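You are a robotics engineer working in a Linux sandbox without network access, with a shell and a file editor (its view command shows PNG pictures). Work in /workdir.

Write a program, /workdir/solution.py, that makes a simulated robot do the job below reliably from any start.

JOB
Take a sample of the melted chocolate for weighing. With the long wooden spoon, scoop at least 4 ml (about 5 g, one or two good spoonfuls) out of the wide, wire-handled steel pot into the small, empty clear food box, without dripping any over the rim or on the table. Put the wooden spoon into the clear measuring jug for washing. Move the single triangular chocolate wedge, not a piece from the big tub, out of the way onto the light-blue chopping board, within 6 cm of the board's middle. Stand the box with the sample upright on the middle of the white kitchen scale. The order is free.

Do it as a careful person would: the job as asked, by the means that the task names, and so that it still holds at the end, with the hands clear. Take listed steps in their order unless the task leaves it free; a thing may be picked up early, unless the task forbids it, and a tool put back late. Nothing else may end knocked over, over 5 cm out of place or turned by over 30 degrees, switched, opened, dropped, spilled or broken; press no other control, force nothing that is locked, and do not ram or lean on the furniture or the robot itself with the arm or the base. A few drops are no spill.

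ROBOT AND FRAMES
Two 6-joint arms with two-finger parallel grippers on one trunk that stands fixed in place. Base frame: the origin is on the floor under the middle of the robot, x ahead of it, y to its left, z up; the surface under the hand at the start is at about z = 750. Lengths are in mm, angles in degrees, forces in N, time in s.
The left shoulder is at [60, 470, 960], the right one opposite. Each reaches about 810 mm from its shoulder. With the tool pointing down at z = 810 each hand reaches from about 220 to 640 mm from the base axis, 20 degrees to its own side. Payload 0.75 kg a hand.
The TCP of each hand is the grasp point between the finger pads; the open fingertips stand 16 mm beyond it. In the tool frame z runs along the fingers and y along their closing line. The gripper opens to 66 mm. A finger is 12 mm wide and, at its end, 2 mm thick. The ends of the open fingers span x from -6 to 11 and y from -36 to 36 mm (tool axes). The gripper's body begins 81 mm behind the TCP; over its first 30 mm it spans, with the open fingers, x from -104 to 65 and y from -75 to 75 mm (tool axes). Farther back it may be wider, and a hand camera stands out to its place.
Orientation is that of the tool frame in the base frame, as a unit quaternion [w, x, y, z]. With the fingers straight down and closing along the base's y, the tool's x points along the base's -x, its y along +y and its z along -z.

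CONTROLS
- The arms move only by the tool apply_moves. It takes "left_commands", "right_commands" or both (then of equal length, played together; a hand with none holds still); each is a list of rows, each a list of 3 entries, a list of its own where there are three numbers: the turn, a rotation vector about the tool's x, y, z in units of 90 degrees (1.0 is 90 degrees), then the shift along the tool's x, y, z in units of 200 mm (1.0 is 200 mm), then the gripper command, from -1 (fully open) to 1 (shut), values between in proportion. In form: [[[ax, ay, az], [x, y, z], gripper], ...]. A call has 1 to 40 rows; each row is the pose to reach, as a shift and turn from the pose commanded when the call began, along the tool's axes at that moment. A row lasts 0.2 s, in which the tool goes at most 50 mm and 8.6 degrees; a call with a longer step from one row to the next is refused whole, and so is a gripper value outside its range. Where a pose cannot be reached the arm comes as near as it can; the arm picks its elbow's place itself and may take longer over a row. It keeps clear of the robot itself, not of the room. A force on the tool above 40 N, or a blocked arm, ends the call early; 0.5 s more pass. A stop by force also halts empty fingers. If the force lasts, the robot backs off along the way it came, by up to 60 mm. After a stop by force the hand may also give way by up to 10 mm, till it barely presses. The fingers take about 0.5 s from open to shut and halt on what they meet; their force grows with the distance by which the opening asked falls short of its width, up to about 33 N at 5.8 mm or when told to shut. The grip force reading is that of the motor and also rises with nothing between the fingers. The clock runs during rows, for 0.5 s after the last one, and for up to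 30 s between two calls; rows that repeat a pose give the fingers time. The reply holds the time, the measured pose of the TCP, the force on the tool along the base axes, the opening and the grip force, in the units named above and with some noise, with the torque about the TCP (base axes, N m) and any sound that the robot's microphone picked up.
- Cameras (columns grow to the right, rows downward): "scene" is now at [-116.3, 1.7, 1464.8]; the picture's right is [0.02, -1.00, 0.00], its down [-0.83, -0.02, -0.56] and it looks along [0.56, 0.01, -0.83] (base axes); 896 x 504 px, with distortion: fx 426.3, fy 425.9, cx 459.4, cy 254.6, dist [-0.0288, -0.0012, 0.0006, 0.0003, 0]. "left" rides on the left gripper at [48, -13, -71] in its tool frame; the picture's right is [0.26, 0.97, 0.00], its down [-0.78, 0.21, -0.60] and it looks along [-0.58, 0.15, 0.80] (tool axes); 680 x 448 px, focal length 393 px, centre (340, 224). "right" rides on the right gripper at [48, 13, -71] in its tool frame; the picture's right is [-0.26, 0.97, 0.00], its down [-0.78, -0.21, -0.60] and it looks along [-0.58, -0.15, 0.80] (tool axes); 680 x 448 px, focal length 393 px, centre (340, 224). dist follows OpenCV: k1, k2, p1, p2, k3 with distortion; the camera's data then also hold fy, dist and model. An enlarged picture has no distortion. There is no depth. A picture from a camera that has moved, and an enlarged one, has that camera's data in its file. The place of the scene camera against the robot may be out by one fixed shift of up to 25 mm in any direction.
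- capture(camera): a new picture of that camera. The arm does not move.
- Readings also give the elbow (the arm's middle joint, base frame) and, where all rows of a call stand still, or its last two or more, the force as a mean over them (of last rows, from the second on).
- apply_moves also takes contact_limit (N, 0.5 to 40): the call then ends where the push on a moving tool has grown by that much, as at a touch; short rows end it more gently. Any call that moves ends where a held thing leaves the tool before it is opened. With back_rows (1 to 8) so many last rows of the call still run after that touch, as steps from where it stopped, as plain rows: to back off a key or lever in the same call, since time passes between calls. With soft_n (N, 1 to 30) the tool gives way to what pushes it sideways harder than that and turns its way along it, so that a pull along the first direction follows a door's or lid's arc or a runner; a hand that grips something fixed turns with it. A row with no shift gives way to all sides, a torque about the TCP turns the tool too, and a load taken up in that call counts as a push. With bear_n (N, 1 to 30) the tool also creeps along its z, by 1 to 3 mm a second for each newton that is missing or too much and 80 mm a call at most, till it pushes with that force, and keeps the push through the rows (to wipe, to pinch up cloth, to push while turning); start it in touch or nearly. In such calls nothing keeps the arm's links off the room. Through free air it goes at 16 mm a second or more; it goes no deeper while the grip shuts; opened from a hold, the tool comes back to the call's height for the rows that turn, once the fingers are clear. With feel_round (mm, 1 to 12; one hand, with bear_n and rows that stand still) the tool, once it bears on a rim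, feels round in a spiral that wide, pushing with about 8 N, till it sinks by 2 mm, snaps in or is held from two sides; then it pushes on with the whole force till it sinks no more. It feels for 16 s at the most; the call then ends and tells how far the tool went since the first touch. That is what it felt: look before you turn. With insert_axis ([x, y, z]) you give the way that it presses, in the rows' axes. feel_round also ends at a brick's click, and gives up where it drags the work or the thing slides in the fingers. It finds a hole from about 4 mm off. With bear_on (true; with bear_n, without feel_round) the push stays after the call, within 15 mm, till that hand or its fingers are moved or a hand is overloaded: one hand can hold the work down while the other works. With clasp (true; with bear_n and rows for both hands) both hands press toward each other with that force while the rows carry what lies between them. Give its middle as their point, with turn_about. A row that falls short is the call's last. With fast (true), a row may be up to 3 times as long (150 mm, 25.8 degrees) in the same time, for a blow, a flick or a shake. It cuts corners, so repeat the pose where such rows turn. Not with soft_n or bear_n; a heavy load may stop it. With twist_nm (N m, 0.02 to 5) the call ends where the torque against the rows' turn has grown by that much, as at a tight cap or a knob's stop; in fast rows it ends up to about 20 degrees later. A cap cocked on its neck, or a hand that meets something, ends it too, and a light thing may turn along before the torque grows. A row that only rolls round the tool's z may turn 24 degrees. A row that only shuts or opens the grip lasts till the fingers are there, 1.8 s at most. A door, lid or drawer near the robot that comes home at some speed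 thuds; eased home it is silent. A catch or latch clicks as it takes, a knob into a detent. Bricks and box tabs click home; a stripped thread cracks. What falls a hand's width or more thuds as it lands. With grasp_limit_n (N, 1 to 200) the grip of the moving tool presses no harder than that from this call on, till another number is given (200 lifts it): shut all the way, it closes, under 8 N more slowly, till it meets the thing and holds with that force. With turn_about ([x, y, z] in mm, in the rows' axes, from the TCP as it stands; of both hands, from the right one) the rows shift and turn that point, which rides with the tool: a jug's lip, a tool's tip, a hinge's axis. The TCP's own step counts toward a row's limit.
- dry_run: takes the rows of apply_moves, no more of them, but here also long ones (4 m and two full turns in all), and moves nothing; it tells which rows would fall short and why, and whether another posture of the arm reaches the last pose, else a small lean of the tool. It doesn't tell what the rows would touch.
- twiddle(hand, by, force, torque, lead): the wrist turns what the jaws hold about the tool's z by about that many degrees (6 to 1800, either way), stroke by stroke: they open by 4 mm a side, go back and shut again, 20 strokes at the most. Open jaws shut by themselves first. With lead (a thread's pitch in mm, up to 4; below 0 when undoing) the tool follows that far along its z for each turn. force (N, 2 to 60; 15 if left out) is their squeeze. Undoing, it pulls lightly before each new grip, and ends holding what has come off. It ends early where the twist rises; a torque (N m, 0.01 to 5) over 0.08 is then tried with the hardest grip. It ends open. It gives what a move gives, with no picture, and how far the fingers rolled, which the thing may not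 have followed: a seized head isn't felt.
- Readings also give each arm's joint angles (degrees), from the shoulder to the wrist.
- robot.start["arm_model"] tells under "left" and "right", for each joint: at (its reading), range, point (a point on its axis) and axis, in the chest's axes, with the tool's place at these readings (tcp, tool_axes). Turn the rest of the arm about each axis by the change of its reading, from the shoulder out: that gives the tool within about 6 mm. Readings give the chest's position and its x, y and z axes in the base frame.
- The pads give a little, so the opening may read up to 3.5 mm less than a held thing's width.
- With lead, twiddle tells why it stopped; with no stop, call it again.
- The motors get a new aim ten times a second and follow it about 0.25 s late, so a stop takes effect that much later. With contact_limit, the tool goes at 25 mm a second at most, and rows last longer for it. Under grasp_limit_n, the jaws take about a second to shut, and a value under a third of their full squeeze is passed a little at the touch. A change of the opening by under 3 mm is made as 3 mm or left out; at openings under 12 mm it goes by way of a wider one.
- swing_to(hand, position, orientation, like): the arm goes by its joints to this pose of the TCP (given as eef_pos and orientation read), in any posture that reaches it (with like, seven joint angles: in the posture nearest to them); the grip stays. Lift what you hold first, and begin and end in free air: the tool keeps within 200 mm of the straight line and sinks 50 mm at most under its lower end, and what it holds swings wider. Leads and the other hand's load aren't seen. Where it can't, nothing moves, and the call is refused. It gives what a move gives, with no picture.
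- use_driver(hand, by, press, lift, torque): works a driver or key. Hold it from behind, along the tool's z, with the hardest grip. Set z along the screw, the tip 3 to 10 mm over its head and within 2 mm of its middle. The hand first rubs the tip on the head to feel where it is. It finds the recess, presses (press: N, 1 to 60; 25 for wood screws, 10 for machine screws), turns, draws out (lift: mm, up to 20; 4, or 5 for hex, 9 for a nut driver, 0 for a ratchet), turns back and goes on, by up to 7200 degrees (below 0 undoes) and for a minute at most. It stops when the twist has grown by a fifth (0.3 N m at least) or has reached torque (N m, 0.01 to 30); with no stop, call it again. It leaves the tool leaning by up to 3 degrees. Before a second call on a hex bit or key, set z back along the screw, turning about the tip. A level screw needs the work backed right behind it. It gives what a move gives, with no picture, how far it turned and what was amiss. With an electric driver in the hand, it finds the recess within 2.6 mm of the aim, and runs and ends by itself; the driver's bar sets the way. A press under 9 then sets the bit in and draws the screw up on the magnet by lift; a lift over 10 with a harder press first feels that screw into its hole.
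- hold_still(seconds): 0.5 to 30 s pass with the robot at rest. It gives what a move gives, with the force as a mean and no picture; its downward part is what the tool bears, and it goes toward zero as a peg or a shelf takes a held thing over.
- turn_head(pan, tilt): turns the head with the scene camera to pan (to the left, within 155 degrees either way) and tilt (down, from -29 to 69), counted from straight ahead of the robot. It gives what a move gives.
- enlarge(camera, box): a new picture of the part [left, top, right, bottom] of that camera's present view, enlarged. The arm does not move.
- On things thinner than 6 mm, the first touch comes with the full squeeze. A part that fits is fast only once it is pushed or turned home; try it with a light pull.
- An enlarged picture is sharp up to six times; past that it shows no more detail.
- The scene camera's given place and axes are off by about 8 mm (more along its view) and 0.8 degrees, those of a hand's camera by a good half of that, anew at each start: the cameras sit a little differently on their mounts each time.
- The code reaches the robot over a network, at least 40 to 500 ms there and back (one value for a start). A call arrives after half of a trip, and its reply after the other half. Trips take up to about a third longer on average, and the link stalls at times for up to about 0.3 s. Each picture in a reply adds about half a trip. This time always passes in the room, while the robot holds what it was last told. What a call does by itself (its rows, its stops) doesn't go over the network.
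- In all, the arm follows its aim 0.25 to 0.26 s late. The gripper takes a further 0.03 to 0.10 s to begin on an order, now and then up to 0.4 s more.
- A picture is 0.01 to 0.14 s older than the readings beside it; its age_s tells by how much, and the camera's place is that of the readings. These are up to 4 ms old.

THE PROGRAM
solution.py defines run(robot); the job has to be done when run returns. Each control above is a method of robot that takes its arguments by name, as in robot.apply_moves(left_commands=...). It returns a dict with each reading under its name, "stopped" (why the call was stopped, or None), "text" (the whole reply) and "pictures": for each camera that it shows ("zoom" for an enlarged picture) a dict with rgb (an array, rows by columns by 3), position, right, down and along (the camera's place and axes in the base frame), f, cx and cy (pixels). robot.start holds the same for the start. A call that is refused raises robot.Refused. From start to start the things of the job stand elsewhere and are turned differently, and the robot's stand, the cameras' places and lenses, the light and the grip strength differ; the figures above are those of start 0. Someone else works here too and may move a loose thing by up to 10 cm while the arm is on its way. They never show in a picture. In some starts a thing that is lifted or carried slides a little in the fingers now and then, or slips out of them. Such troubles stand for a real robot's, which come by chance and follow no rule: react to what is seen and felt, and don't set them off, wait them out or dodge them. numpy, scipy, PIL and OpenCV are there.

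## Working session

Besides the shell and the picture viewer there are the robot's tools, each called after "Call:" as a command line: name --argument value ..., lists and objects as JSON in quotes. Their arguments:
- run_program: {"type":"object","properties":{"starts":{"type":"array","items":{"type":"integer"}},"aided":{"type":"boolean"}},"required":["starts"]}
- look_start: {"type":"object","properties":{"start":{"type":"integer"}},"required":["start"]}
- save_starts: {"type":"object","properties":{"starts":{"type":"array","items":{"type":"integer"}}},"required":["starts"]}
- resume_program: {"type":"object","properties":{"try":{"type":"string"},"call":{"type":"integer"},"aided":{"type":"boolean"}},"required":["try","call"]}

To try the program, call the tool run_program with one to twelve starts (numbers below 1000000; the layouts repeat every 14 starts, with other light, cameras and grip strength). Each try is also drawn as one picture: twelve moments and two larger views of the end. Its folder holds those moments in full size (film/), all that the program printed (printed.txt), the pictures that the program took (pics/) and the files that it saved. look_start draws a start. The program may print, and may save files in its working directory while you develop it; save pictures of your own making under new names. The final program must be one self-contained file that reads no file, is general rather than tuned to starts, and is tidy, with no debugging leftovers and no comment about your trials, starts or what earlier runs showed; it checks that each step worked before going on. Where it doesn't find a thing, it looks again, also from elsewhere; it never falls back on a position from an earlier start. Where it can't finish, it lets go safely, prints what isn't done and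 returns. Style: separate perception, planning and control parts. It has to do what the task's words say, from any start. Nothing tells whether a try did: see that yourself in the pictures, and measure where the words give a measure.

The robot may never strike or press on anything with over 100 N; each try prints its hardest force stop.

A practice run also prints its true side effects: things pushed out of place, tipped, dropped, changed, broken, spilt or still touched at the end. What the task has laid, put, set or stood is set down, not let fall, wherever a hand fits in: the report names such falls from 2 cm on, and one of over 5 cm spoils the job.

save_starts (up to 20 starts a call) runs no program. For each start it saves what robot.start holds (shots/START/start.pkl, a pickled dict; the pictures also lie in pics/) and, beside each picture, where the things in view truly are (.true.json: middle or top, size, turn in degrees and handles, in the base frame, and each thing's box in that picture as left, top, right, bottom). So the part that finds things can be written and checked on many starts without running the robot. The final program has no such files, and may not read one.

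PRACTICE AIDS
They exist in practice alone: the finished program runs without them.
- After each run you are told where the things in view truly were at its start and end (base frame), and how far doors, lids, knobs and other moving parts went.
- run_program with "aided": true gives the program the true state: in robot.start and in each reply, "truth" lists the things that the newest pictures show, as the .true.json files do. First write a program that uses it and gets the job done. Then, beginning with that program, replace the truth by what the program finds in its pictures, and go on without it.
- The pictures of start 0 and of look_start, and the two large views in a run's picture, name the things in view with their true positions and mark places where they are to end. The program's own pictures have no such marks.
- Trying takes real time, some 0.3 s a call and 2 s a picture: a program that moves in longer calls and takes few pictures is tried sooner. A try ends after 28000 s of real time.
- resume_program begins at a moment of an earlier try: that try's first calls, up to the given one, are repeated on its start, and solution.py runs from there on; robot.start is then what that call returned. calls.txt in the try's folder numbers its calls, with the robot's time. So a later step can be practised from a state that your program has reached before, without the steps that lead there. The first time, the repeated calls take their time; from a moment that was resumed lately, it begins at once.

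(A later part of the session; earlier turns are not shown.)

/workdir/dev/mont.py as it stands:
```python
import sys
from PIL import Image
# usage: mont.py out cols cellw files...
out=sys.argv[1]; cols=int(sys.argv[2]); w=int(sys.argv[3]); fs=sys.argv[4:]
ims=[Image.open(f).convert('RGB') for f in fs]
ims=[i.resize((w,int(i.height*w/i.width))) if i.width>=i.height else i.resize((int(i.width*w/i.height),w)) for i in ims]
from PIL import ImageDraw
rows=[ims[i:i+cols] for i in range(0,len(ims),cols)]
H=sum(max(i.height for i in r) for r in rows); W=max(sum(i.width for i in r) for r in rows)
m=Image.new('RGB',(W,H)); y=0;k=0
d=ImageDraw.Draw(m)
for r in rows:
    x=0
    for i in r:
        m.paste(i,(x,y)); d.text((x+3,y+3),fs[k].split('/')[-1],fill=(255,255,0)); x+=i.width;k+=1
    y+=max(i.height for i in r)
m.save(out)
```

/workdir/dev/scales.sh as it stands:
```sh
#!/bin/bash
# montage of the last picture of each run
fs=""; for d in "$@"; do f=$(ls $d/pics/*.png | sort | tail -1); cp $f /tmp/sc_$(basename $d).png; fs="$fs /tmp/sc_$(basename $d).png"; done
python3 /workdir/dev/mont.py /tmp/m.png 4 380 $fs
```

Call:
run_program --starts '[115,116,117,118,119,120,121,122,123,124,125,126]' --aided false

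```text
start 115: the program ran to its end; ended at 301 s after 156 calls; force stops 0; side effects: none; picture: runs/038_start115/film.png
truly, at the start (base frame, mm): wooden spoon middle [370.0, -230.0, 758.0], turned 0.0 degrees; melting pot middle [432.0, -100.0, 784.0], turned -86.0 degrees; food box middle [335.0, 86.0, 780.0], turned -173.0 degrees; measuring jug middle [455.0, -349.0, 822.0], turned 0.0 degrees; chocolate wedge middle [381.0, 243.0, 779.0], turned -90.0 degrees; chopping board top [607.0, 163.0, 758.0], turned -93.0 degrees; kitchen scale pan top [378.0, 250.0, 768.0], turned -90.0 degrees; kitchen scale tare button middle [274.0, 195.0, 769.0], slid to -0.0 (shut 0.0, open 2.0); kitchen scale middle [360.0, 250.0, 759.0], turned -90.0 degrees
truly, at the end (base frame, mm): wooden spoon middle [456.0, -384.0, 879.0], turned 111.0 degrees; melting pot middle [432.0, -100.0, 784.0], turned -86.0 degrees; food box middle [382.0, 239.0, 798.0], turned -179.0 degrees; measuring jug middle [455.0, -349.0, 822.0], turned 0.0 degrees; chocolate wedge middle [601.0, 165.0, 769.0], turned -92.0 degrees; chopping board top [605.0, 164.0, 758.0], turned -94.0 degrees; kitchen scale pan top [378.0, 250.0, 768.0], turned -90.0 degrees; kitchen scale middle [360.0, 250.0, 759.0], turned -90.0 degrees; kitchen scale tare button middle [274.0, 195.0, 769.0], slid to -0.0 (shut 0.0, open 2.0); filled mould middle [589.0, 475.0, 753.0], turned 2.0 degrees
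truly, parts that move: kitchen scale tare button slides from 0 (shut) to 2 (open) mm: -0 at the start, -0 to -0 on the way, -0 at the end; gas knob turns from 0 (shut) to 170 (open) degrees: 0 at the start, 0 to 0 on the way, 0 at the end; cartridge lever slides from 0 (shut) to 34 (open) mm: 34 at the start, 34 to 34 on the way, 34 at the end; cartridge cover turns from 0 (shut) to 100 (open) degrees: -0 at the start, -0 to -0 on the way, -0 at the end; dial turns from 0 (shut) to 355 (open) degrees: 0 at the start, 0 to 0 on the way, 0 at the end
Trouble: the right arm was stopped: stopped in row 8 (right hand): the held thing left the tool; the commanded pose is now the measured one
The job is done.

start 116: the program ran to its end; ended at 224 s after 127 calls; force stops 0; side effects: none; picture: runs/038_start116/film.png
truly, at the start (base frame, mm): wooden spoon middle [370.0, -180.0, 758.0], turned 0.0 degrees; melting pot middle [479.0, -50.0, 784.0], turned 90.0 degrees; food box middle [330.0, 105.0, 780.0], turned 165.0 degrees; measuring jug middle [425.0, -280.0, 822.0], turned 0.0 degrees; chocolate wedge middle [381.0, 293.0, 779.0], turned -90.0 degrees; chopping board top [607.0, 213.0, 758.0], turned -93.0 degrees; kitchen scale pan top [378.0, 300.0, 768.0], turned -90.0 degrees; kitchen scale tare button middle [274.0, 245.0, 769.0], slid to -0.0 (shut 0.0, open 2.0); kitchen scale middle [360.0, 300.0, 759.0], turned -90.0 degrees; chopping board middle [608.0, 225.0, 754.0], turned -93.0 degrees; gas knob middle [669.0, 193.0, 798.0], turned to 0.0 degrees (shut 0.0, open 170.0)
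truly, at the end (base frame, mm): wooden spoon middle [424.0, -315.0, 879.0], turned 111.0 degrees; melting pot middle [479.0, -50.0, 784.0], turned 90.0 degrees; food box middle [377.0, 299.0, 798.0], turned -180.0 degrees; measuring jug middle [425.0, -280.0, 822.0], turned 0.0 degrees; chocolate wedge middle [608.0, 228.0, 769.0], turned 42.0 degrees; chopping board top [607.0, 213.0, 758.0], turned -93.0 degrees; kitchen scale pan top [378.0, 300.0, 768.0], turned -90.0 degrees; kitchen scale middle [360.0, 300.0, 759.0], turned -90.0 degrees; kitchen scale tare button middle [274.0, 245.0, 769.0], slid to -0.0 (shut 0.0, open 2.0); filled mould middle [589.0, 525.0, 753.0], turned 2.0 degrees
truly, parts that move: kitchen scale tare button slides from 0 (shut) to 2 (open) mm: -0 at the start, -0 to -0 on the way, -0 at the end; gas knob turns from 0 (shut) to 170 (open) degrees: 0 at the start, 0 to 0 on the way, 0 at the end; cartridge lever slides from 0 (shut) to 34 (open) mm: 34 at the start, 34 to 34 on the way, 34 at the end; cartridge cover turns from 0 (shut) to 100 (open) degrees: -0 at the start, -0 to -0 on the way, -0 at the end; dial turns from 0 (shut) to 355 (open) degrees: 0 at the start, 0 to 0 on the way, 0 at the end
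The job is done.

start 117: the program ran to its end; ended at 225 s after 123 calls; force stops 0; side effects: none; picture: runs/038_start117/film.png
truly, at the start (base frame, mm): wooden spoon middle [431.0, -148.0, 758.0], turned 0.0 degrees; melting pot middle [435.0, -27.0, 784.0], turned -96.0 degrees; food box middle [380.0, 120.0, 780.0], turned 0.0 degrees; measuring jug middle [416.0, -288.0, 822.0], turned -177.0 degrees; chocolate wedge middle [381.0, 293.0, 779.0], turned -90.0 degrees; chopping board top [607.0, 213.0, 758.0], turned -93.0 degrees; kitchen scale pan top [378.0, 300.0, 768.0], turned -90.0 degrees; kitchen scale tare button middle [274.0, 245.0, 769.0], slid to -0.0 (shut 0.0, open 2.0); kitchen scale middle [360.0, 300.0, 759.0], turned -90.0 degrees; chopping board middle [608.0, 225.0, 754.0], turned -93.0 degrees; gas knob middle [669.0, 193.0, 798.0], turned to 0.0 degrees (shut 0.0, open 170.0)
truly, at the end (base frame, mm): wooden spoon middle [445.0, -322.0, 879.0], turned 111.0 degrees; melting pot middle [435.0, -27.0, 784.0], turned -96.0 degrees; food box middle [374.0, 288.0, 798.0], turned 1.0 degrees; measuring jug middle [416.0, -288.0, 822.0], turned -177.0 degrees; chocolate wedge middle [596.0, 223.0, 769.0], turned 31.0 degrees; chopping board top [607.0, 213.0, 758.0], turned -93.0 degrees; kitchen scale pan top [378.0, 300.0, 768.0], turned -90.0 degrees; kitchen scale middle [360.0, 300.0, 759.0], turned -90.0 degrees; kitchen scale tare button middle [274.0, 245.0, 769.0], slid to -0.0 (shut 0.0, open 2.0); filled mould middle [589.0, 525.0, 753.0], turned 2.0 degrees
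truly, parts that move: kitchen scale tare button slides from 0 (shut) to 2 (open) mm: -0 at the start, -0 to -0 on the way, -0 at the end; gas knob turns from 0 (shut) to 170 (open) degrees: 0 at the start, 0 to 0 on the way, 0 at the end; cartridge lever slides from 0 (shut) to 34 (open) mm: 34 at the start, 34 to 34 on the way, 34 at the end; cartridge cover turns from 0 (shut) to 100 (open) degrees: -0 at the start, -0 to -0 on the way, -0 at the end; dial turns from 0 (shut) to 355 (open) degrees: 0 at the start, 0 to 0 on the way, 0 at the end
The job is done.

start 118: the program ran to its end; ended at 470 s after 187 calls; force stops 0; side effects: none; picture: runs/038_start118/film.png
truly, at the start (base frame, mm): wooden spoon middle [258.0, -163.0, 758.0], turned -98.0 degrees; melting pot middle [479.0, -50.0, 784.0], turned 90.0 degrees; food box middle [390.0, 107.0, 780.0], turned 176.0 degrees; measuring jug middle [425.0, -280.0, 822.0], turned 0.0 degrees; chocolate wedge middle [381.0, 293.0, 779.0], turned -90.0 degrees; chopping board top [607.0, 213.0, 758.0], turned -93.0 degrees; kitchen scale pan top [378.0, 300.0, 768.0], turned -90.0 degrees; kitchen scale tare button middle [274.0, 245.0, 769.0], slid to -0.0 (shut 0.0, open 2.0); kitchen scale middle [360.0, 300.0, 759.0], turned -90.0 degrees; chopping board middle [608.0, 225.0, 754.0], turned -93.0 degrees; gas knob middle [669.0, 193.0, 798.0], turned to 0.0 degrees (shut 0.0, open 170.0); cartridge lever middle [669.0, 137.0, 784.0], slid to 34.0 (shut 0.0, open 34.0)
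truly, at the end (base frame, mm): wooden spoon middle [426.0, -315.0, 879.0], turned 111.0 degrees; melting pot middle [479.0, -50.0, 784.0], turned 90.0 degrees; food box middle [381.0, 306.0, 798.0], turned 180.0 degrees; measuring jug middle [425.0, -280.0, 822.0], turned 0.0 degrees; chocolate wedge middle [597.0, 222.0, 769.0], turned 30.0 degrees; chopping board top [606.0, 214.0, 758.0], turned -93.0 degrees; kitchen scale pan top [378.0, 300.0, 768.0], turned -90.0 degrees; kitchen scale middle [360.0, 300.0, 759.0], turned -90.0 degrees; kitchen scale tare button middle [274.0, 245.0, 769.0], slid to -0.0 (shut 0.0, open 2.0); filled mould middle [589.0, 525.0, 753.0], turned 2.0 degrees
truly, parts that move: kitchen scale tare button slides from 0 (shut) to 2 (open) mm: -0 at the start, -0 to -0 on the way, -0 at the end; gas knob turns from 0 (shut) to 170 (open) degrees: 0 at the start, 0 to 0 on the way, 0 at the end; cartridge lever slides from 0 (shut) to 34 (open) mm: 34 at the start, 34 to 34 on the way, 34 at the end; cartridge cover turns from 0 (shut) to 100 (open) degrees: -0 at the start, -0 to -0 on the way, -0 at the end; dial turns from 0 (shut) to 355 (open) degrees: 0 at the start, 0 to 0 on the way, 0 at the end
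Trouble: the right arm was stopped: stopped in row 5 (right hand): the held thing left the tool; the commanded pose is now the measured one
The job is done.

start 119: the program ran to its end; ended at 315 s after 173 calls; force stops 0; side effects: none; picture: runs/038_start119/film.png
truly, at the start (base frame, mm): wooden spoon middle [292.0, -181.0, 758.0], turned -88.0 degrees; melting pot middle [479.0, -50.0, 784.0], turned 90.0 degrees; food box middle [384.0, 112.0, 780.0], turned 165.0 degrees; measuring jug middle [425.0, -280.0, 822.0], turned 0.0 degrees; chocolate wedge middle [381.0, 293.0, 779.0], turned -90.0 degrees; chopping board top [607.0, 213.0, 758.0], turned -93.0 degrees; kitchen scale pan top [378.0, 300.0, 768.0], turned -90.0 degrees; kitchen scale tare button middle [274.0, 245.0, 769.0], slid to -0.0 (shut 0.0, open 2.0); kitchen scale middle [360.0, 300.0, 759.0], turned -90.0 degrees
truly, at the end (base frame, mm): wooden spoon middle [426.0, -315.0, 879.0], turned 111.0 degrees; melting pot middle [479.0, -50.0, 784.0], turned 90.0 degrees; food box middle [376.0, 303.0, 798.0], turned 179.0 degrees; measuring jug middle [425.0, -280.0, 822.0], turned 0.0 degrees; chocolate wedge middle [598.0, 223.0, 769.0], turned 30.0 degrees; chopping board top [607.0, 213.0, 758.0], turned -93.0 degrees; kitchen scale pan top [378.0, 300.0, 768.0], turned -90.0 degrees; kitchen scale middle [360.0, 300.0, 759.0], turned -90.0 degrees; kitchen scale tare button middle [274.0, 245.0, 769.0], slid to -0.0 (shut 0.0, open 2.0); filled mould middle [589.0, 525.0, 753.0], turned 2.0 degrees
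truly, parts that move: kitchen scale tare button slides from 0 (shut) to 2 (open) mm: -0 at the start, -0 to -0 on the way, -0 at the end; gas knob turns from 0 (shut) to 170 (open) degrees: 0 at the start, 0 to 0 on the way, 0 at the end; cartridge lever slides from 0 (shut) to 34 (open) mm: 34 at the start, 34 to 34 on the way, 34 at the end; cartridge cover turns from 0 (shut) to 100 (open) degrees: -0 at the start, -0 to -0 on the way, -0 at the end
Trouble: the wooden spoon is not under the hand
The job is done.

start 120: the program ran to its end; ended at 241 s after 128 calls; force stops 0; side effects: none; picture: runs/038_start120/film.png
truly, at the start (base frame, mm): wooden spoon middle [420.0, -180.0, 758.0], turned 0.0 degrees; melting pot middle [529.0, -50.0, 784.0], turned 90.0 degrees; food box middle [397.0, 98.0, 780.0], turned 3.0 degrees; measuring jug middle [416.0, -290.0, 822.0], turned 172.0 degrees; chocolate wedge middle [431.0, 293.0, 779.0], turned -90.0 degrees; chopping board top [657.0, 213.0, 758.0], turned -93.0 degrees; kitchen scale pan top [428.0, 300.0, 768.0], turned -90.0 degrees; kitchen scale tare button middle [324.0, 245.0, 769.0], slid to -0.0 (shut 0.0, open 2.0); kitchen scale middle [410.0, 300.0, 759.0], turned -90.0 degrees; chopping board middle [658.0, 225.0, 754.0], turned -93.0 degrees
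truly, at the end (base frame, mm): wooden spoon middle [442.0, -329.0, 879.0], turned 101.0 degrees; melting pot middle [529.0, -50.0, 784.0], turned 90.0 degrees; food box middle [423.0, 293.0, 798.0], turned 1.0 degrees; measuring jug middle [416.0, -290.0, 822.0], turned 172.0 degrees; chocolate wedge middle [642.0, 224.0, 769.0], turned 63.0 degrees; chopping board top [656.0, 213.0, 758.0], turned -93.0 degrees; kitchen scale pan top [428.0, 300.0, 768.0], turned -90.0 degrees; kitchen scale middle [410.0, 300.0, 759.0], turned -90.0 degrees; kitchen scale tare button middle [324.0, 245.0, 769.0], slid to -0.0 (shut 0.0, open 2.0)
truly, parts that move: kitchen scale tare button slides from 0 (shut) to 2 (open) mm: -0 at the start, -0 to -0 on the way, -0 at the end; gas knob turns from 0 (shut) to 170 (open) degrees: 0 at the start, 0 to 0 on the way, 0 at the end; cartridge lever slides from 0 (shut) to 34 (open) mm: 34 at the start, 34 to 34 on the way, 34 at the end; cartridge cover turns from 0 (shut) to 100 (open) degrees: -0 at the start, -0 to -0 on the way, -0 at the end
The job is done.

start 121: the program ran to its end; ended at 258 s after 128 calls; force stops 0; side effects: none; picture: runs/038_start121/film.png
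truly, at the start (base frame, mm): wooden spoon middle [420.0, -180.0, 758.0], turned 0.0 degrees; melting pot middle [469.0, -63.0, 784.0], turned -90.0 degrees; food box middle [335.0, 82.0, 780.0], turned 2.0 degrees; measuring jug middle [475.0, -280.0, 822.0], turned 0.0 degrees; chocolate wedge middle [431.0, 293.0, 779.0], turned -90.0 degrees; chopping board top [657.0, 213.0, 758.0], turned -93.0 degrees; kitchen scale pan top [428.0, 300.0, 768.0], turned -90.0 degrees; kitchen scale tare button middle [324.0, 245.0, 769.0], slid to -0.0 (shut 0.0, open 2.0); kitchen scale middle [410.0, 300.0, 759.0], turned -90.0 degrees
truly, at the end (base frame, mm): wooden spoon middle [475.0, -315.0, 879.0], turned 112.0 degrees; melting pot middle [469.0, -63.0, 784.0], turned -90.0 degrees; food box middle [431.0, 290.0, 798.0], turned 1.0 degrees; measuring jug middle [475.0, -280.0, 822.0], turned 0.0 degrees; chocolate wedge middle [641.0, 223.0, 769.0], turned 90.0 degrees; chopping board top [657.0, 213.0, 758.0], turned -93.0 degrees; kitchen scale pan top [428.0, 300.0, 768.0], turned -90.0 degrees; kitchen scale middle [410.0, 300.0, 759.0], turned -90.0 degrees; kitchen scale tare button middle [324.0, 245.0, 769.0], slid to -0.0 (shut 0.0, open 2.0)
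truly, parts that move: kitchen scale tare button slides from 0 (shut) to 2 (open) mm: -0 at the start, -0 to -0 on the way, -0 at the end; gas knob turns from 0 (shut) to 170 (open) degrees: 0 at the start, 0 to 0 on the way, 0 at the end; cartridge lever slides from 0 (shut) to 34 (open) mm: 34 at the start, 34 to 34 on the way, 34 at the end; cartridge cover turns from 0 (shut) to 100 (open) degrees: -0 at the start, -0 to -0 on the way, -0 at the end; dial turns from 0 (shut) to 355 (open) degrees: 0 at the start, 0 to 0 on the way, 0 at the end
The job is done.

start 122: the program ran to its end; ended at 221 s after 125 calls; force stops 0; side effects: none; picture: runs/038_start122/film.png
truly, at the start (base frame, mm): wooden spoon middle [370.0, -180.0, 758.0], turned 0.0 degrees; melting pot middle [473.0, -38.0, 785.0], turned -102.0 degrees; food box middle [324.0, 119.0, 780.0], turned 175.0 degrees; measuring jug middle [457.0, -293.0, 822.0], turned -5.0 degrees; chocolate wedge middle [381.0, 293.0, 779.0], turned -90.0 degrees; chopping board top [607.0, 213.0, 758.0], turned -93.0 degrees; kitchen scale pan top [378.0, 300.0, 768.0], turned -90.0 degrees; kitchen scale tare button middle [274.0, 245.0, 769.0], slid to -0.0 (shut 0.0, open 2.0); kitchen scale middle [360.0, 300.0, 759.0], turned -90.0 degrees; chopping board middle [608.0, 225.0, 754.0], turned -93.0 degrees; gas knob middle [669.0, 193.0, 798.0], turned to 0.0 degrees (shut 0.0, open 170.0)
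truly, at the end (base frame, mm): wooden spoon middle [454.0, -329.0, 879.0], turned 109.0 degrees; melting pot middle [473.0, -38.0, 785.0], turned -102.0 degrees; food box middle [382.0, 305.0, 798.0], turned 179.0 degrees; measuring jug middle [457.0, -293.0, 822.0], turned -5.0 degrees; chocolate wedge middle [601.0, 222.0, 769.0], turned 31.0 degrees; chopping board top [607.0, 213.0, 758.0], turned -93.0 degrees; kitchen scale pan top [378.0, 300.0, 768.0], turned -90.0 degrees; kitchen scale middle [360.0, 300.0, 759.0], turned -90.0 degrees; kitchen scale tare button middle [274.0, 245.0, 769.0], slid to -0.0 (shut 0.0, open 2.0); filled mould middle [589.0, 525.0, 753.0], turned 2.0 degrees
truly, parts that move: kitchen scale tare button slides from 0 (shut) to 2 (open) mm: -0 at the start, -0 to -0 on the way, -0 at the end; gas knob turns from 0 (shut) to 170 (open) degrees: 0 at the start, 0 to 0 on the way, 0 at the end; cartridge lever slides from 0 (shut) to 34 (open) mm: 34 at the start, 34 to 34 on the way, 34 at the end; cartridge cover turns from 0 (shut) to 100 (open) degrees: -0 at the start, -0 to -0 on the way, -0 at the end; dial turns from 0 (shut) to 355 (open) degrees: 0 at the start, 0 to 0 on the way, 0 at the end
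The job is done.

start 123: the program ran to its end; ended at 273 s after 155 calls; force stops 0; side effects: none; picture: runs/038_start123/film.png
truly, at the start (base frame, mm): wooden spoon middle [370.0, -180.0, 758.0], turned 0.0 degrees; melting pot middle [386.0, -25.0, 784.0], turned -85.0 degrees; food box middle [361.0, 132.0, 780.0], turned -14.0 degrees; measuring jug middle [349.0, -295.0, 822.0], turned 9.0 degrees; chocolate wedge middle [381.0, 293.0, 779.0], turned -90.0 degrees; chopping board top [607.0, 213.0, 758.0], turned -93.0 degrees; kitchen scale pan top [378.0, 300.0, 768.0], turned -90.0 degrees; kitchen scale tare button middle [274.0, 245.0, 769.0], slid to -0.0 (shut 0.0, open 2.0); kitchen scale middle [360.0, 300.0, 759.0], turned -90.0 degrees; chopping board middle [608.0, 225.0, 754.0], turned -93.0 degrees; gas knob middle [669.0, 193.0, 798.0], turned to 0.0 degrees (shut 0.0, open 170.0)
truly, at the end (base frame, mm): wooden spoon middle [326.0, -335.0, 879.0], turned 79.0 degrees; melting pot middle [386.0, -25.0, 784.0], turned -85.0 degrees; food box middle [391.0, 302.0, 798.0], turned 0.0 degrees; measuring jug middle [349.0, -295.0, 822.0], turned 9.0 degrees; chocolate wedge middle [604.0, 220.0, 769.0], turned 104.0 degrees; chopping board top [603.0, 216.0, 758.0], turned -93.0 degrees; kitchen scale pan top [378.0, 300.0, 768.0], turned -90.0 degrees; kitchen scale middle [360.0, 300.0, 759.0], turned -90.0 degrees; kitchen scale tare button middle [274.0, 245.0, 769.0], slid to -0.0 (shut 0.0, open 2.0); filled mould middle [589.0, 525.0, 753.0], turned 2.0 degrees
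truly, parts that move: kitchen scale tare button slides from 0 (shut) to 2 (open) mm: -0 at the start, -0 to -0 on the way, -0 at the end; gas knob turns from 0 (shut) to 170 (open) degrees: 0 at the start, 0 to 0 on the way, 0 at the end; cartridge lever slides from 0 (shut) to 34 (open) mm: 34 at the start, 34 to 34 on the way, 34 at the end; cartridge cover turns from 0 (shut) to 100 (open) degrees: -0 at the start, -0 to -0 on the way, -0 at the end
Trouble: the left arm was stopped: stopped in row 1 (left hand): the held thing left the tool; the commanded pose is now the measured one
Trouble: the left arm did not get to its place
The job is done.

start 124: the program ran to its end; ended at 241 s after 126 calls; force stops 0; side effects: none; picture: runs/038_start124/film.png
truly, at the start (base frame, mm): wooden spoon middle [275.0, -132.0, 758.0], turned -95.0 degrees; melting pot middle [479.0, -50.0, 784.0], turned 90.0 degrees; food box middle [365.0, 130.0, 780.0], turned 17.0 degrees; measuring jug middle [420.0, -241.0, 822.0], turned -89.0 degrees; chocolate wedge middle [381.0, 293.0, 779.0], turned -90.0 degrees; chopping board top [607.0, 213.0, 758.0], turned -93.0 degrees; kitchen scale pan top [378.0, 300.0, 768.0], turned -90.0 degrees; kitchen scale middle [360.0, 300.0, 759.0], turned -90.0 degrees; kitchen scale tare button middle [274.0, 245.0, 769.0], slid to -0.0 (shut 0.0, open 2.0); chopping board middle [608.0, 225.0, 754.0], turned -93.0 degrees; gas knob middle [669.0, 193.0, 798.0], turned to 0.0 degrees (shut 0.0, open 170.0); filled mould middle [589.0, 525.0, 753.0], turned 2.0 degrees
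truly, at the end (base frame, mm): wooden spoon middle [394.0, -198.0, 879.0], turned -50.0 degrees; melting pot middle [479.0, -50.0, 784.0], turned 90.0 degrees; food box middle [379.0, 292.0, 798.0], turned 1.0 degrees; measuring jug middle [420.0, -241.0, 822.0], turned -89.0 degrees; chocolate wedge middle [603.0, 219.0, 769.0], turned 30.0 degrees; chopping board top [607.0, 213.0, 758.0], turned -93.0 degrees; kitchen scale pan top [378.0, 300.0, 768.0], turned -90.0 degrees; kitchen scale middle [360.0, 300.0, 759.0], turned -90.0 degrees; kitchen scale tare button middle [274.0, 245.0, 769.0], slid to -0.0 (shut 0.0, open 2.0); filled mould middle [589.0, 525.0, 753.0], turned 2.0 degrees
truly, parts that move: kitchen scale tare button slides from 0 (shut) to 2 (open) mm: -0 at the start, -0 to -0 on the way, -0 at the end; gas knob turns from 0 (shut) to 170 (open) degrees: 0 at the start, 0 to 0 on the way, 0 at the end; cartridge lever slides from 0 (shut) to 34 (open) mm: 34 at the start, 34 to 34 on the way, 34 at the end; cartridge cover turns from 0 (shut) to 100 (open) degrees: -0 at the start, -0 to -0 on the way, -0 at the end
The job is done.

start 125: the program ran to its end; ended at 233 s after 129 calls; force stops 0; side effects: none; picture: runs/038_start125/film.png
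truly, at the start (base frame, mm): wooden spoon middle [403.0, -165.0, 758.0], turned 1.0 degrees; melting pot middle [529.0, -50.0, 784.0], turned 90.0 degrees; food box middle [352.0, 137.0, 780.0], turned -167.0 degrees; measuring jug middle [475.0, -280.0, 822.0], turned 0.0 degrees; chocolate wedge middle [431.0, 293.0, 779.0], turned -90.0 degrees; chopping board top [657.0, 213.0, 758.0], turned -93.0 degrees; kitchen scale pan top [428.0, 300.0, 768.0], turned -90.0 degrees; kitchen scale tare button middle [324.0, 245.0, 769.0], slid to -0.0 (shut 0.0, open 2.0); kitchen scale middle [410.0, 300.0, 759.0], turned -90.0 degrees
truly, at the end (base frame, mm): wooden spoon middle [475.0, -315.0, 879.0], turned 112.0 degrees; melting pot middle [529.0, -50.0, 784.0], turned 90.0 degrees; food box middle [430.0, 289.0, 798.0], turned 180.0 degrees; measuring jug middle [475.0, -280.0, 822.0], turned 0.0 degrees; chocolate wedge middle [644.0, 227.0, 769.0], turned 92.0 degrees; chopping board top [657.0, 213.0, 758.0], turned -93.0 degrees; kitchen scale pan top [428.0, 300.0, 768.0], turned -90.0 degrees; kitchen scale middle [410.0, 300.0, 759.0], turned -90.0 degrees; kitchen scale tare button middle [324.0, 245.0, 769.0], slid to -0.0 (shut 0.0, open 2.0)
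truly, parts that move: kitchen scale tare button slides from 0 (shut) to 2 (open) mm: -0 at the start, -0 to -0 on the way, -0 at the end; gas knob turns from 0 (shut) to 170 (open) degrees: 0 at the start, 0 to 0 on the way, 0 at the end; cartridge lever slides from 0 (shut) to 34 (open) mm: 34 at the start, 34 to 34 on the way, 34 at the end; cartridge cover turns from 0 (shut) to 100 (open) degrees: -0 at the start, -0 to -0 on the way, -0 at the end; dial turns from 0 (shut) to 355 (open) degrees: 0 at the start, 0 to 0 on the way, 0 at the end
The job is done.

start 126: the program ran to its end; ended at 261 s after 142 calls; force stops 0; side effects: none; picture: runs/038_start126/film.png
truly, at the start (base frame, mm): wooden spoon middle [370.0, -230.0, 758.0], turned 0.0 degrees; melting pot middle [399.0, -84.0, 784.0], turned -91.0 degrees; food box middle [350.0, 72.0, 780.0], turned 175.0 degrees; measuring jug middle [366.0, -355.0, 822.0], turned 0.0 degrees; chocolate wedge middle [381.0, 243.0, 779.0], turned -90.0 degrees; chopping board top [607.0, 163.0, 758.0], turned -93.0 degrees; kitchen scale pan top [378.0, 250.0, 768.0], turned -90.0 degrees; kitchen scale tare button middle [274.0, 195.0, 769.0], slid to -0.0 (shut 0.0, open 2.0); kitchen scale middle [360.0, 250.0, 759.0], turned -90.0 degrees; chopping board middle [608.0, 175.0, 754.0], turned -93.0 degrees
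truly, at the end (base frame, mm): wooden spoon middle [336.0, -391.0, 879.0], turned 69.0 degrees; melting pot middle [399.0, -84.0, 784.0], turned -91.0 degrees; food box middle [386.0, 256.0, 798.0], turned 180.0 degrees; measuring jug middle [366.0, -355.0, 822.0], turned 0.0 degrees; chocolate wedge middle [600.0, 155.0, 769.0], turned -90.0 degrees; chopping board top [607.0, 163.0, 758.0], turned -93.0 degrees; kitchen scale pan top [378.0, 250.0, 768.0], turned -90.0 degrees; kitchen scale middle [360.0, 250.0, 759.0], turned -90.0 degrees; kitchen scale tare button middle [274.0, 195.0, 769.0], slid to -0.0 (shut 0.0, open 2.0); filled mould middle [589.0, 475.0, 753.0], turned 2.0 degrees
truly, parts that move: kitchen scale tare button slides from 0 (shut) to 2 (open) mm: -0 at the start, -0 to -0 on the way, -0 at the end; gas knob turns from 0 (shut) to 170 (open) degrees: 0 at the start, 0 to 0 on the way, 0 at the end; cartridge lever slides from 0 (shut) to 34 (open) mm: 34 at the start, 34 to 34 on the way, 34 at the end; cartridge cover turns from 0 (shut) to 100 (open) degrees: -0 at the start, -0 to -0 on the way, -0 at the end
The job is done.
```

```bash
cd /workdir && dev/scales.sh runs/038_start*; for s in 123 118 119; do echo == $s; awk '{printf "%s:%s:%s ", $1,$2,substr($4,1,3)} NR>=75{exit}' runs/038_start$s/calls.txt; echo; ls runs/038_start$s/pics/*.png | xargs -n1 basename | sed 's/.png//' | tr '\n' ' '; echo; done
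```

```text
== 123
1:0.1:cap 2:3.6:app 3:3.7:cap 4:9.1:app 5:10.2:tur 6:10.3:cap 7:10.4:enl 8:11.2:enl 9:11.3:enl 10:19.9:enl 11:20.7:enl 12:25.2:app 13:25.2:enl 14:25.4:cap 15:27.5:app 16:27.6:cap 17:29.2:app 18:29.4:cap 19:31.5:app 20:33.1:app 21:34.5:app 22:36.7:app 23:40.9:app 24:41.7:swi 25:41.8:enl 26:42.0:enl 27:50.8:enl 28:51.6:enl 29:54.1:app 30:57.9:app 31:58.0:enl 32:58.1:cap 33:60.4:app 34:60.5:cap 35:62.3:app 36:63.1:app 37:63.9:app 38:64.0:cap 39:66.2:app 40:67.8:app 41:69.0:app 42:75.6:app 43:76.4:app 44:76.5:enl 45:78.4:app 46:79.4:app 47:80.5:app 48:82.3:app 49:84.1:app 50:86.1:app 51:87.1:app 52:88.2:app 53:94.9:app 54:97.3:app 55:97.3:enl 56:97.5:enl 57:105.6:enl 58:106.4:enl 59:110.4:app 60:111.3:swi 61:111.4:enl 62:111.6:cap 63:112.0:enl 64:112.4:enl 65:118.4:app 66:118.5:enl 67:120.1:cap 68:122.4:app 69:124.6:app 70:124.7:enl 71:126.2:cap 72:128.4:app 73:128.5:cap 74:130.3:app 75:130.4:cap 
000_left 000_right 000_scene 001_left 003_right 007_scene 008_zoom 009_zoom 010_zoom 011_zoom 013_zoom 016_zoom 017_left 019_left 021_left 031_zoom 032_zoom 033_zoom 035_zoom 039_zoom 040_left 042_left 047_left 055_zoom 069_zoom 070_zoom 071_zoom 073_zoom 077_zoom 078_left 079_zoom 080_zoom 083_zoom 084_right 087_zoom 089_right 091_right 093_right 110_zoom 111_zoom 114_zoom 115_zoom 118_zoom 119_zoom 124_zoom 125_zoom 128_zoom 129_zoom 134_zoom 135_zoom 138_zoom 139_zoom 141_zoom 142_zoom 145_zoom 146_zoom 153_zoom 155_zoom 156_zoom 157_zoom 158_zoom 160_zoom 161_left 165_left 169_left 176_zoom 184_zoom 185_zoom 
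== 118
1:0.3:cap 2:4.5:app 3:5.0:cap 4:11.2:app 5:12.8:tur 6:13.5:cap 7:14.2:enl 8:15.6:enl 9:16.3:enl 10:26.0:enl 11:27.4:enl 12:32.5:app 13:33.0:enl 14:33.7:cap 15:36.4:app 16:36.9:cap 17:39.1:app 18:39.7:cap 19:42.5:app 20:44.5:app 21:46.2:app 22:52.9:app 23:53.4:enl 24:55.4:app 25:57.2:app 26:59.1:app 27:61.3:app 28:68.1:app 29:68.7:enl 30:70.0:enl 31:75.9:app 32:76.4:enl 33:77.2:cap 34:78.3:enl 35:79.2:enl 36:88.0:app 37:88.5:enl 38:91.0:cap 39:94.0:app 40:96.6:app 41:97.1:enl 42:99.5:cap 43:102.1:app 44:102.6:cap 45:106.1:app 46:106.6:cap 47:110.2:app 48:112.3:app 49:114.5:app 50:116.8:app 51:118.1:app 52:120.2:app 53:122.4:app 54:123.6:app 55:125.6:app 56:128.1:app 57:129.6:app 58:131.7:app 59:134.4:app 60:140.0:app 61:141.2:swi 62:141.7:enl 63:142.5:enl 64:148.9:enl 65:175.8:enl 66:179.2:app 67:185.3:app 68:185.8:enl 69:188.9:cap 70:191.8:app 71:194.3:app 72:195.7:app 73:196.2:enl 74:199.6:cap 75:202.1:app 
000_left 000_right 000_scene 001_left 003_right 008_scene 009_zoom 010_zoom 011_zoom 012_zoom 014_zoom 017_zoom 018_left 020_left 023_left 030_zoom 038_zoom 039_zoom 042_zoom 043_left 044_zoom 045_zoom 048_zoom 049_right 053_zoom 054_right 057_right 060_right 080_zoom 081_zoom 082_zoom 084_zoom 089_zoom 090_right 095_zoom 096_right 098_right 100_right 118_zoom 119_zoom 121_zoom 122_zoom 126_zoom 127_zoom 132_zoom 133_zoom 135_zoom 136_zoom 139_zoom 140_zoom 143_zoom 144_zoom 149_zoom 150_zoom 152_zoom 153_zoom 155_zoom 156_zoom 160_zoom 161_zoom 165_zoom 166_zoom 169_zoom 170_zoom 176_zoom 177_zoom 179_zoom 180_zoom 183_zoom 184_zoom 186_zoom 187_zoom 194_zoom 196_zoom 197_zoom 198_zoom 199_zoom 202_zoom 203_left 205_left 209_left 216_zoom 222_zoom 223_zoom 
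== 119
1:0.1:cap 2:4.0:app 3:4.1:cap 4:9.3:app 5:10.4:tur 6:10.5:cap 7:10.6:enl 8:11.3:enl 9:11.4:enl 10:20.5:enl 11:21.2:enl 12:25.9:app 13:25.9:enl 14:26.1:cap 15:28.2:app 16:28.2:cap 17:29.8:app 18:29.9:cap 19:32.0:app 20:33.6:app 21:34.9:app 22:40.9:app 23:40.9:enl 24:42.2:app 25:43.6:app 26:46.0:app 27:47.8:app 28:54.2:app 29:54.2:enl 30:55.0:enl 31:60.4:app 32:60.4:enl 33:60.6:cap 34:61.0:enl 35:61.3:enl 36:68.8:app 37:68.9:enl 38:71.6:cap 39:73.9:app 40:76.1:app 41:76.1:enl 42:77.6:cap 43:79.6:app 44:79.7:cap 45:82.4:app 46:82.5:cap 47:86.0:app 48:91.0:app 49:91.1:enl 50:91.2:enl 51:99.6:enl 52:103.5:app 53:108.3:app 54:108.4:enl 55:108.8:cap 56:111.2:app 57:113.2:app 58:113.2:enl 59:115.0:cap 60:117.0:app 61:117.1:cap 62:118.8:app 63:118.9:cap 64:120.8:app 65:122.3:app 66:124.1:app 67:125.9:app 68:126.7:app 69:128.2:app 70:130.0:app 71:130.8:app 72:132.3:app 73:133.5:app 74:134.7:app 75:136.7:app 
000_left 000_right 000_scene 001_left 003_right 007_scene 008_zoom 009_zoom 010_zoom 011_zoom 013_zoom 016_zoom 017_left 019_left 021_left 028_zoom 036_zoom 037_zoom 040_zoom 041_left 042_zoom 043_zoom 046_zoom 047_right 051_zoom 052_right 055_right 057_right 062_zoom 063_zoom 064_zoom 069_zoom 070_right 073_zoom 074_right 077_right 079_right 101_zoom 105_zoom 106_right 110_zoom 111_right 114_right 116_right 134_zoom 135_zoom 137_zoom 138_zoom 142_zoom 143_zoom 147_zoom 148_zoom 151_zoom 152_zoom 158_zoom 159_zoom 161_zoom 162_zoom 165_zoom 166_zoom 168_zoom 169_zoom 176_zoom 178_zoom 179_zoom 180_zoom 181_zoom 184_zoom 185_left 188_left 191_left 198_zoom 204_zoom 205_zoom 
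```

View /tmp/m.png

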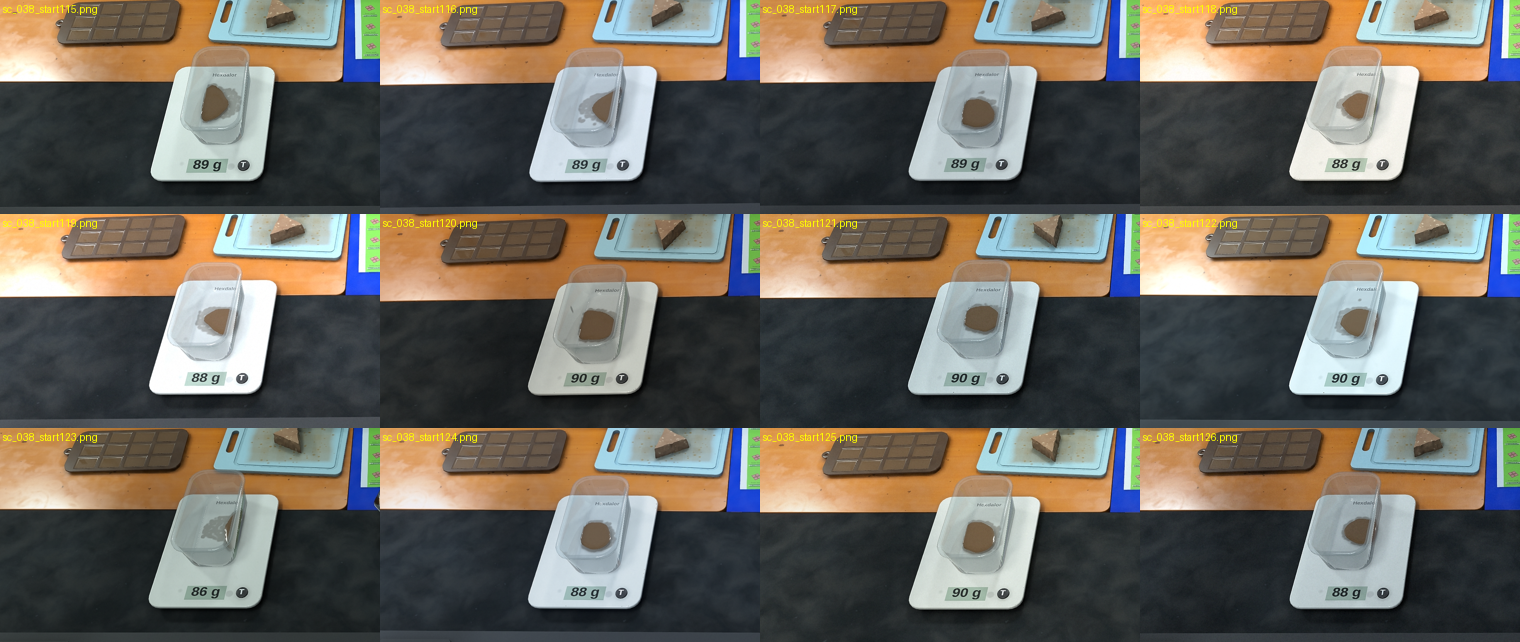

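View /workdir/runs/038_start123/film.png

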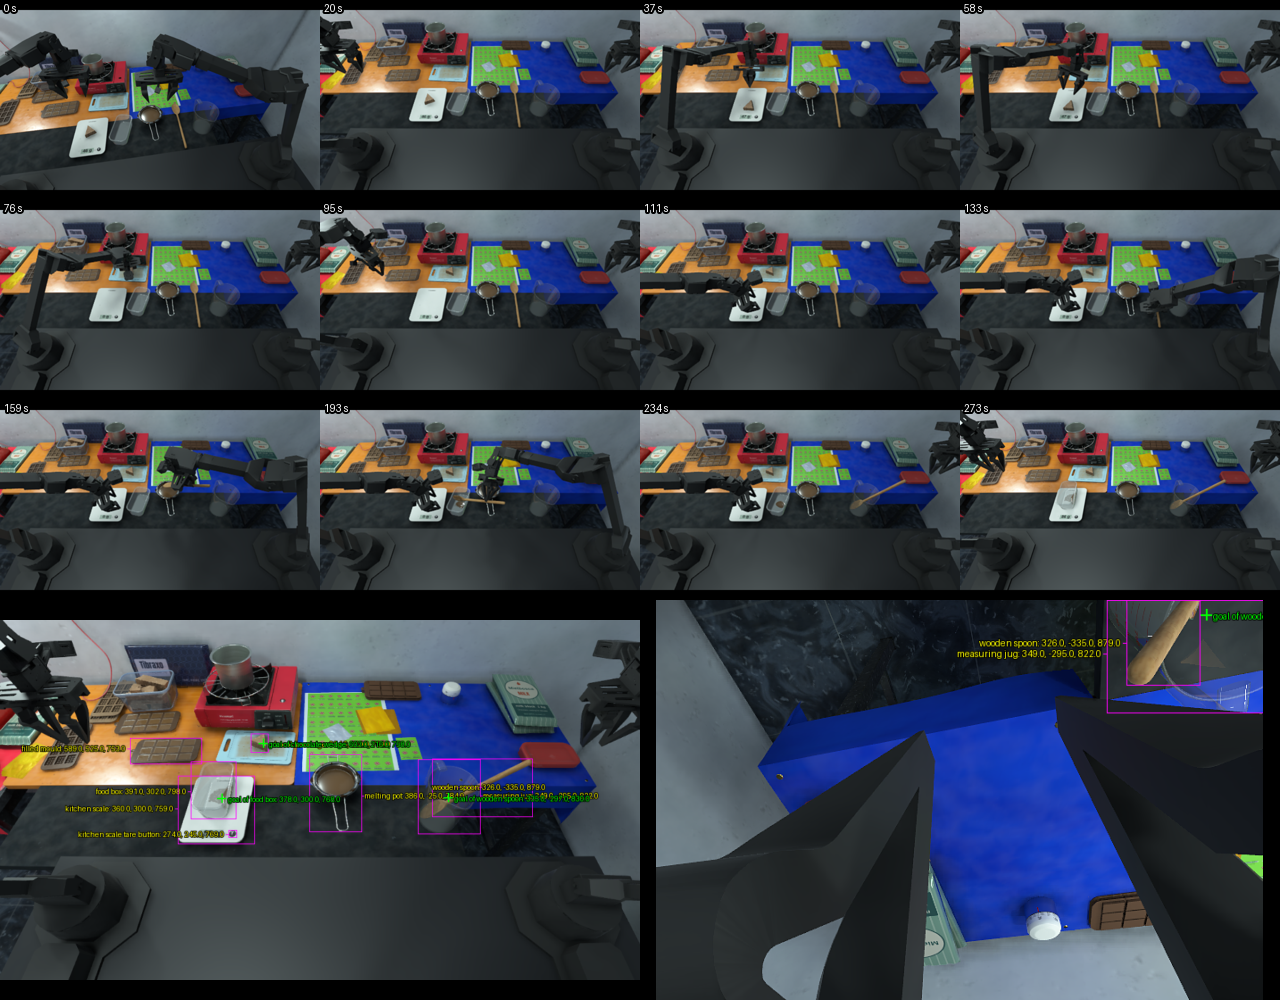

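```bash
cd /workdir/runs/038_start123/pics && python3 /workdir/dev/mont.py /tmp/m.png 3 520 124_zoom.png 128_zoom.png 134_zoom.png 139_zoom.png 141_zoom.png 185_zoom.png 176_zoom.png 169_left.png 055_zoom.png; cd /workdir; sed -n '/^class Arm/,/^class Eyes/p' solution.py
```

```text
class Arm:
    """Moves one hand to poses in the scene camera's frame, making up for the joints' lag."""

    def __init__(self, robot, side):
        self.robot, self.side = robot, side
        self.nominal, self.belief = Linkage(side), Belief(side)
        self.read(robot.start)
        self.aim = self.reading
        self.aim_known = True
        self.lag = JOINT_LAG.copy()
        self.opening = FULLY_OPEN
        self.held = None
        self.grasp = None

    def read(self, reply):
        w, x, y, z = reply[self.side + "_orientation"]
        self.reading = Pose(np.array(reply[self.side + "_eef_pos"], float),
                            Rotation.from_quat([x, y, z, w]).as_matrix())
        self.joints = self.nominal.joints(self.reading)
        self.width = float(reply[self.side + "_gripper_width"])

    @property
    def linkage(self):
        return self.belief.linkage()

    @property
    def tool(self):
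        return self.linkage.tool(self.joints)

    @property
    def in_hand(self):
        return self.belief.in_hand()

    @property
    def load(self):
        """The balls of the held thing in the tool's frame."""
        return carried(LOAD_BALLS[self.held], self.in_hand) if self.held else None

    def observe(self, miss, noise):
        self.belief.observe(self.joints, miss, noise)

    def balls(self):
        """The balls of the arm and the hand where they are now."""
        return np.vstack([self.linkage.balls(self.joints), carried(finger_balls(self.width), self.tool)])

    def send(self, aims, **options):
        grip = 1 - 2 * self.opening / FULLY_OPEN
        steps = [self.aim.inverse() @ aim for aim in aims]
        rows = [[(to_rotvec(step.axes) / 90).tolist(), (step.at / 200).tolist(), float(grip)] for step in steps]
        reply = self.robot.apply_moves(**{self.side + "_commands": rows}, **options)
        self.read(reply)
        self.aim = aims[-1]
        self.aim_known = self.aim_known and "out of reach" not in reply["text"]
        if reply["stopped"]:
            self.forget_aim()
            raise Trouble(f"the {self.side} arm was stopped: {reply['stopped']}")

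    def forget_aim(self):
        self.aim = self.nominal.tool(self.joints - self.lag.mean(0))
        self.aim_known = False

    def follow(self, tools):
        """Goes through the tool poses, a row for each."""
        wanted = self.linkage.joints(stack(tools))
        for first in range(0, len(wanted), 30):
            self.follow_joints(wanted[first:first + 30])
        distance, angle = self.tool.gap(tools[-1])
        if distance > 30 or angle > 8:
            self.forget_aim()
            raise Trouble(f"the {self.side} arm did not get to its place")

    def follow_joints(self, wanted):
        lag = self.joints - self.nominal.joints(self.aim)
        before, way, aims = self.joints, np.zeros(6), [self.aim]
        for joints in wanted:
            step = joints - before
            lag = lag + np.clip(np.abs(step) / 0.15, 0, 1) * (np.where(step > 0, *self.lag) - lag)
            way = np.where(np.abs(step) > 0.15, np.sign(step), way)
            before = joints
            aims += through([aims[-1], self.nominal.tool(joints - lag)], 48.0, 8.3)
        for first in range(1, len(aims), 40):
            self.send(aims[first:first + 40])
        missed = np.clip(self.joints - before, -1.5, 1.5)
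        self.lag += missed * (0.3 * (way != 0) + 0.3 * np.array([way > 0, way < 0]))

    def reach(self, tool, step=20.0, within=2.5):
        """Goes straight to the pose and corrects what is left."""
        for _ in range(3):
            self.follow(through([self.tool, tool], step))
            if self.tool.gap(tool)[0] < within:
                break

    def lower(self, depth):
        """Goes down once, without pressing on if something is in the way."""
        self.send(through([self.aim, self.aim.moved(-UP * depth)], 4.0))

    def renew_aim(self):
        """Gives the arm a known aim again; only in free air."""
        if not self.aim_known:
            x, y, z, w = Rotation.from_matrix(self.aim.axes).as_quat()
            self.read(self.robot.swing_to(hand=self.side, position=self.aim.at.tolist(), orientation=[w, x, y, z],
                                          like=np.insert(self.joints, 2, 0.0).tolist()))
            self.aim_known = True

    def travel(self, tool, things):
        self.follow(free_way(self.linkage, self.tool, tool, things, self.width, self.load))
        self.renew_aim()

    def wait(self, seconds):
        self.send([self.aim] * min(40, max(1, int(seconds / 0.2))))

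    def set_opening(self, opening):
        if abs(opening - self.opening) > 1 or opening == 0:
            self.opening = opening
            self.wait(0.8)

    def touch_down(self, farthest):
        """Creeps along the fingers until they, or what they hold, bear lightly on something."""
        start = self.reading
        for _ in range(2 + int(farthest / 5)):
            before = self.reading
            self.send([self.aim] * 6, bear_n=3)
            self.forget_aim()
            if (self.reading.at - before.at) @ before.axes[:, 2] < 1.5:
                return
            if start.gap(self.reading)[0] > farthest:
                break
        raise Trouble(f"the {self.side} hand found nothing to bear on")

    def ease_off(self):
        """Takes the weight off the fingertips without lifting them."""
        self.send([self.aim.moved(UP * 6.0)])
        self.forget_aim()

    def holds(self):
        return self.held is not None and self.grasp.widths[0] <= self.width <= self.grasp.widths[1]

    def check_hold(self):
        if not self.holds():
            raise Trouble(f"the {self.held.name} is not in the {self.side} hand")


def corners(centre, reach, height):
    """The corners of a block that stands on the table."""
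    return np.array([(centre[0] + x * reach[0], centre[1] + y * reach[1], TABLE + z)
                     for x in (-1, 1) for y in (-1, 1) for z in (0, height)])


class Eyes:
```

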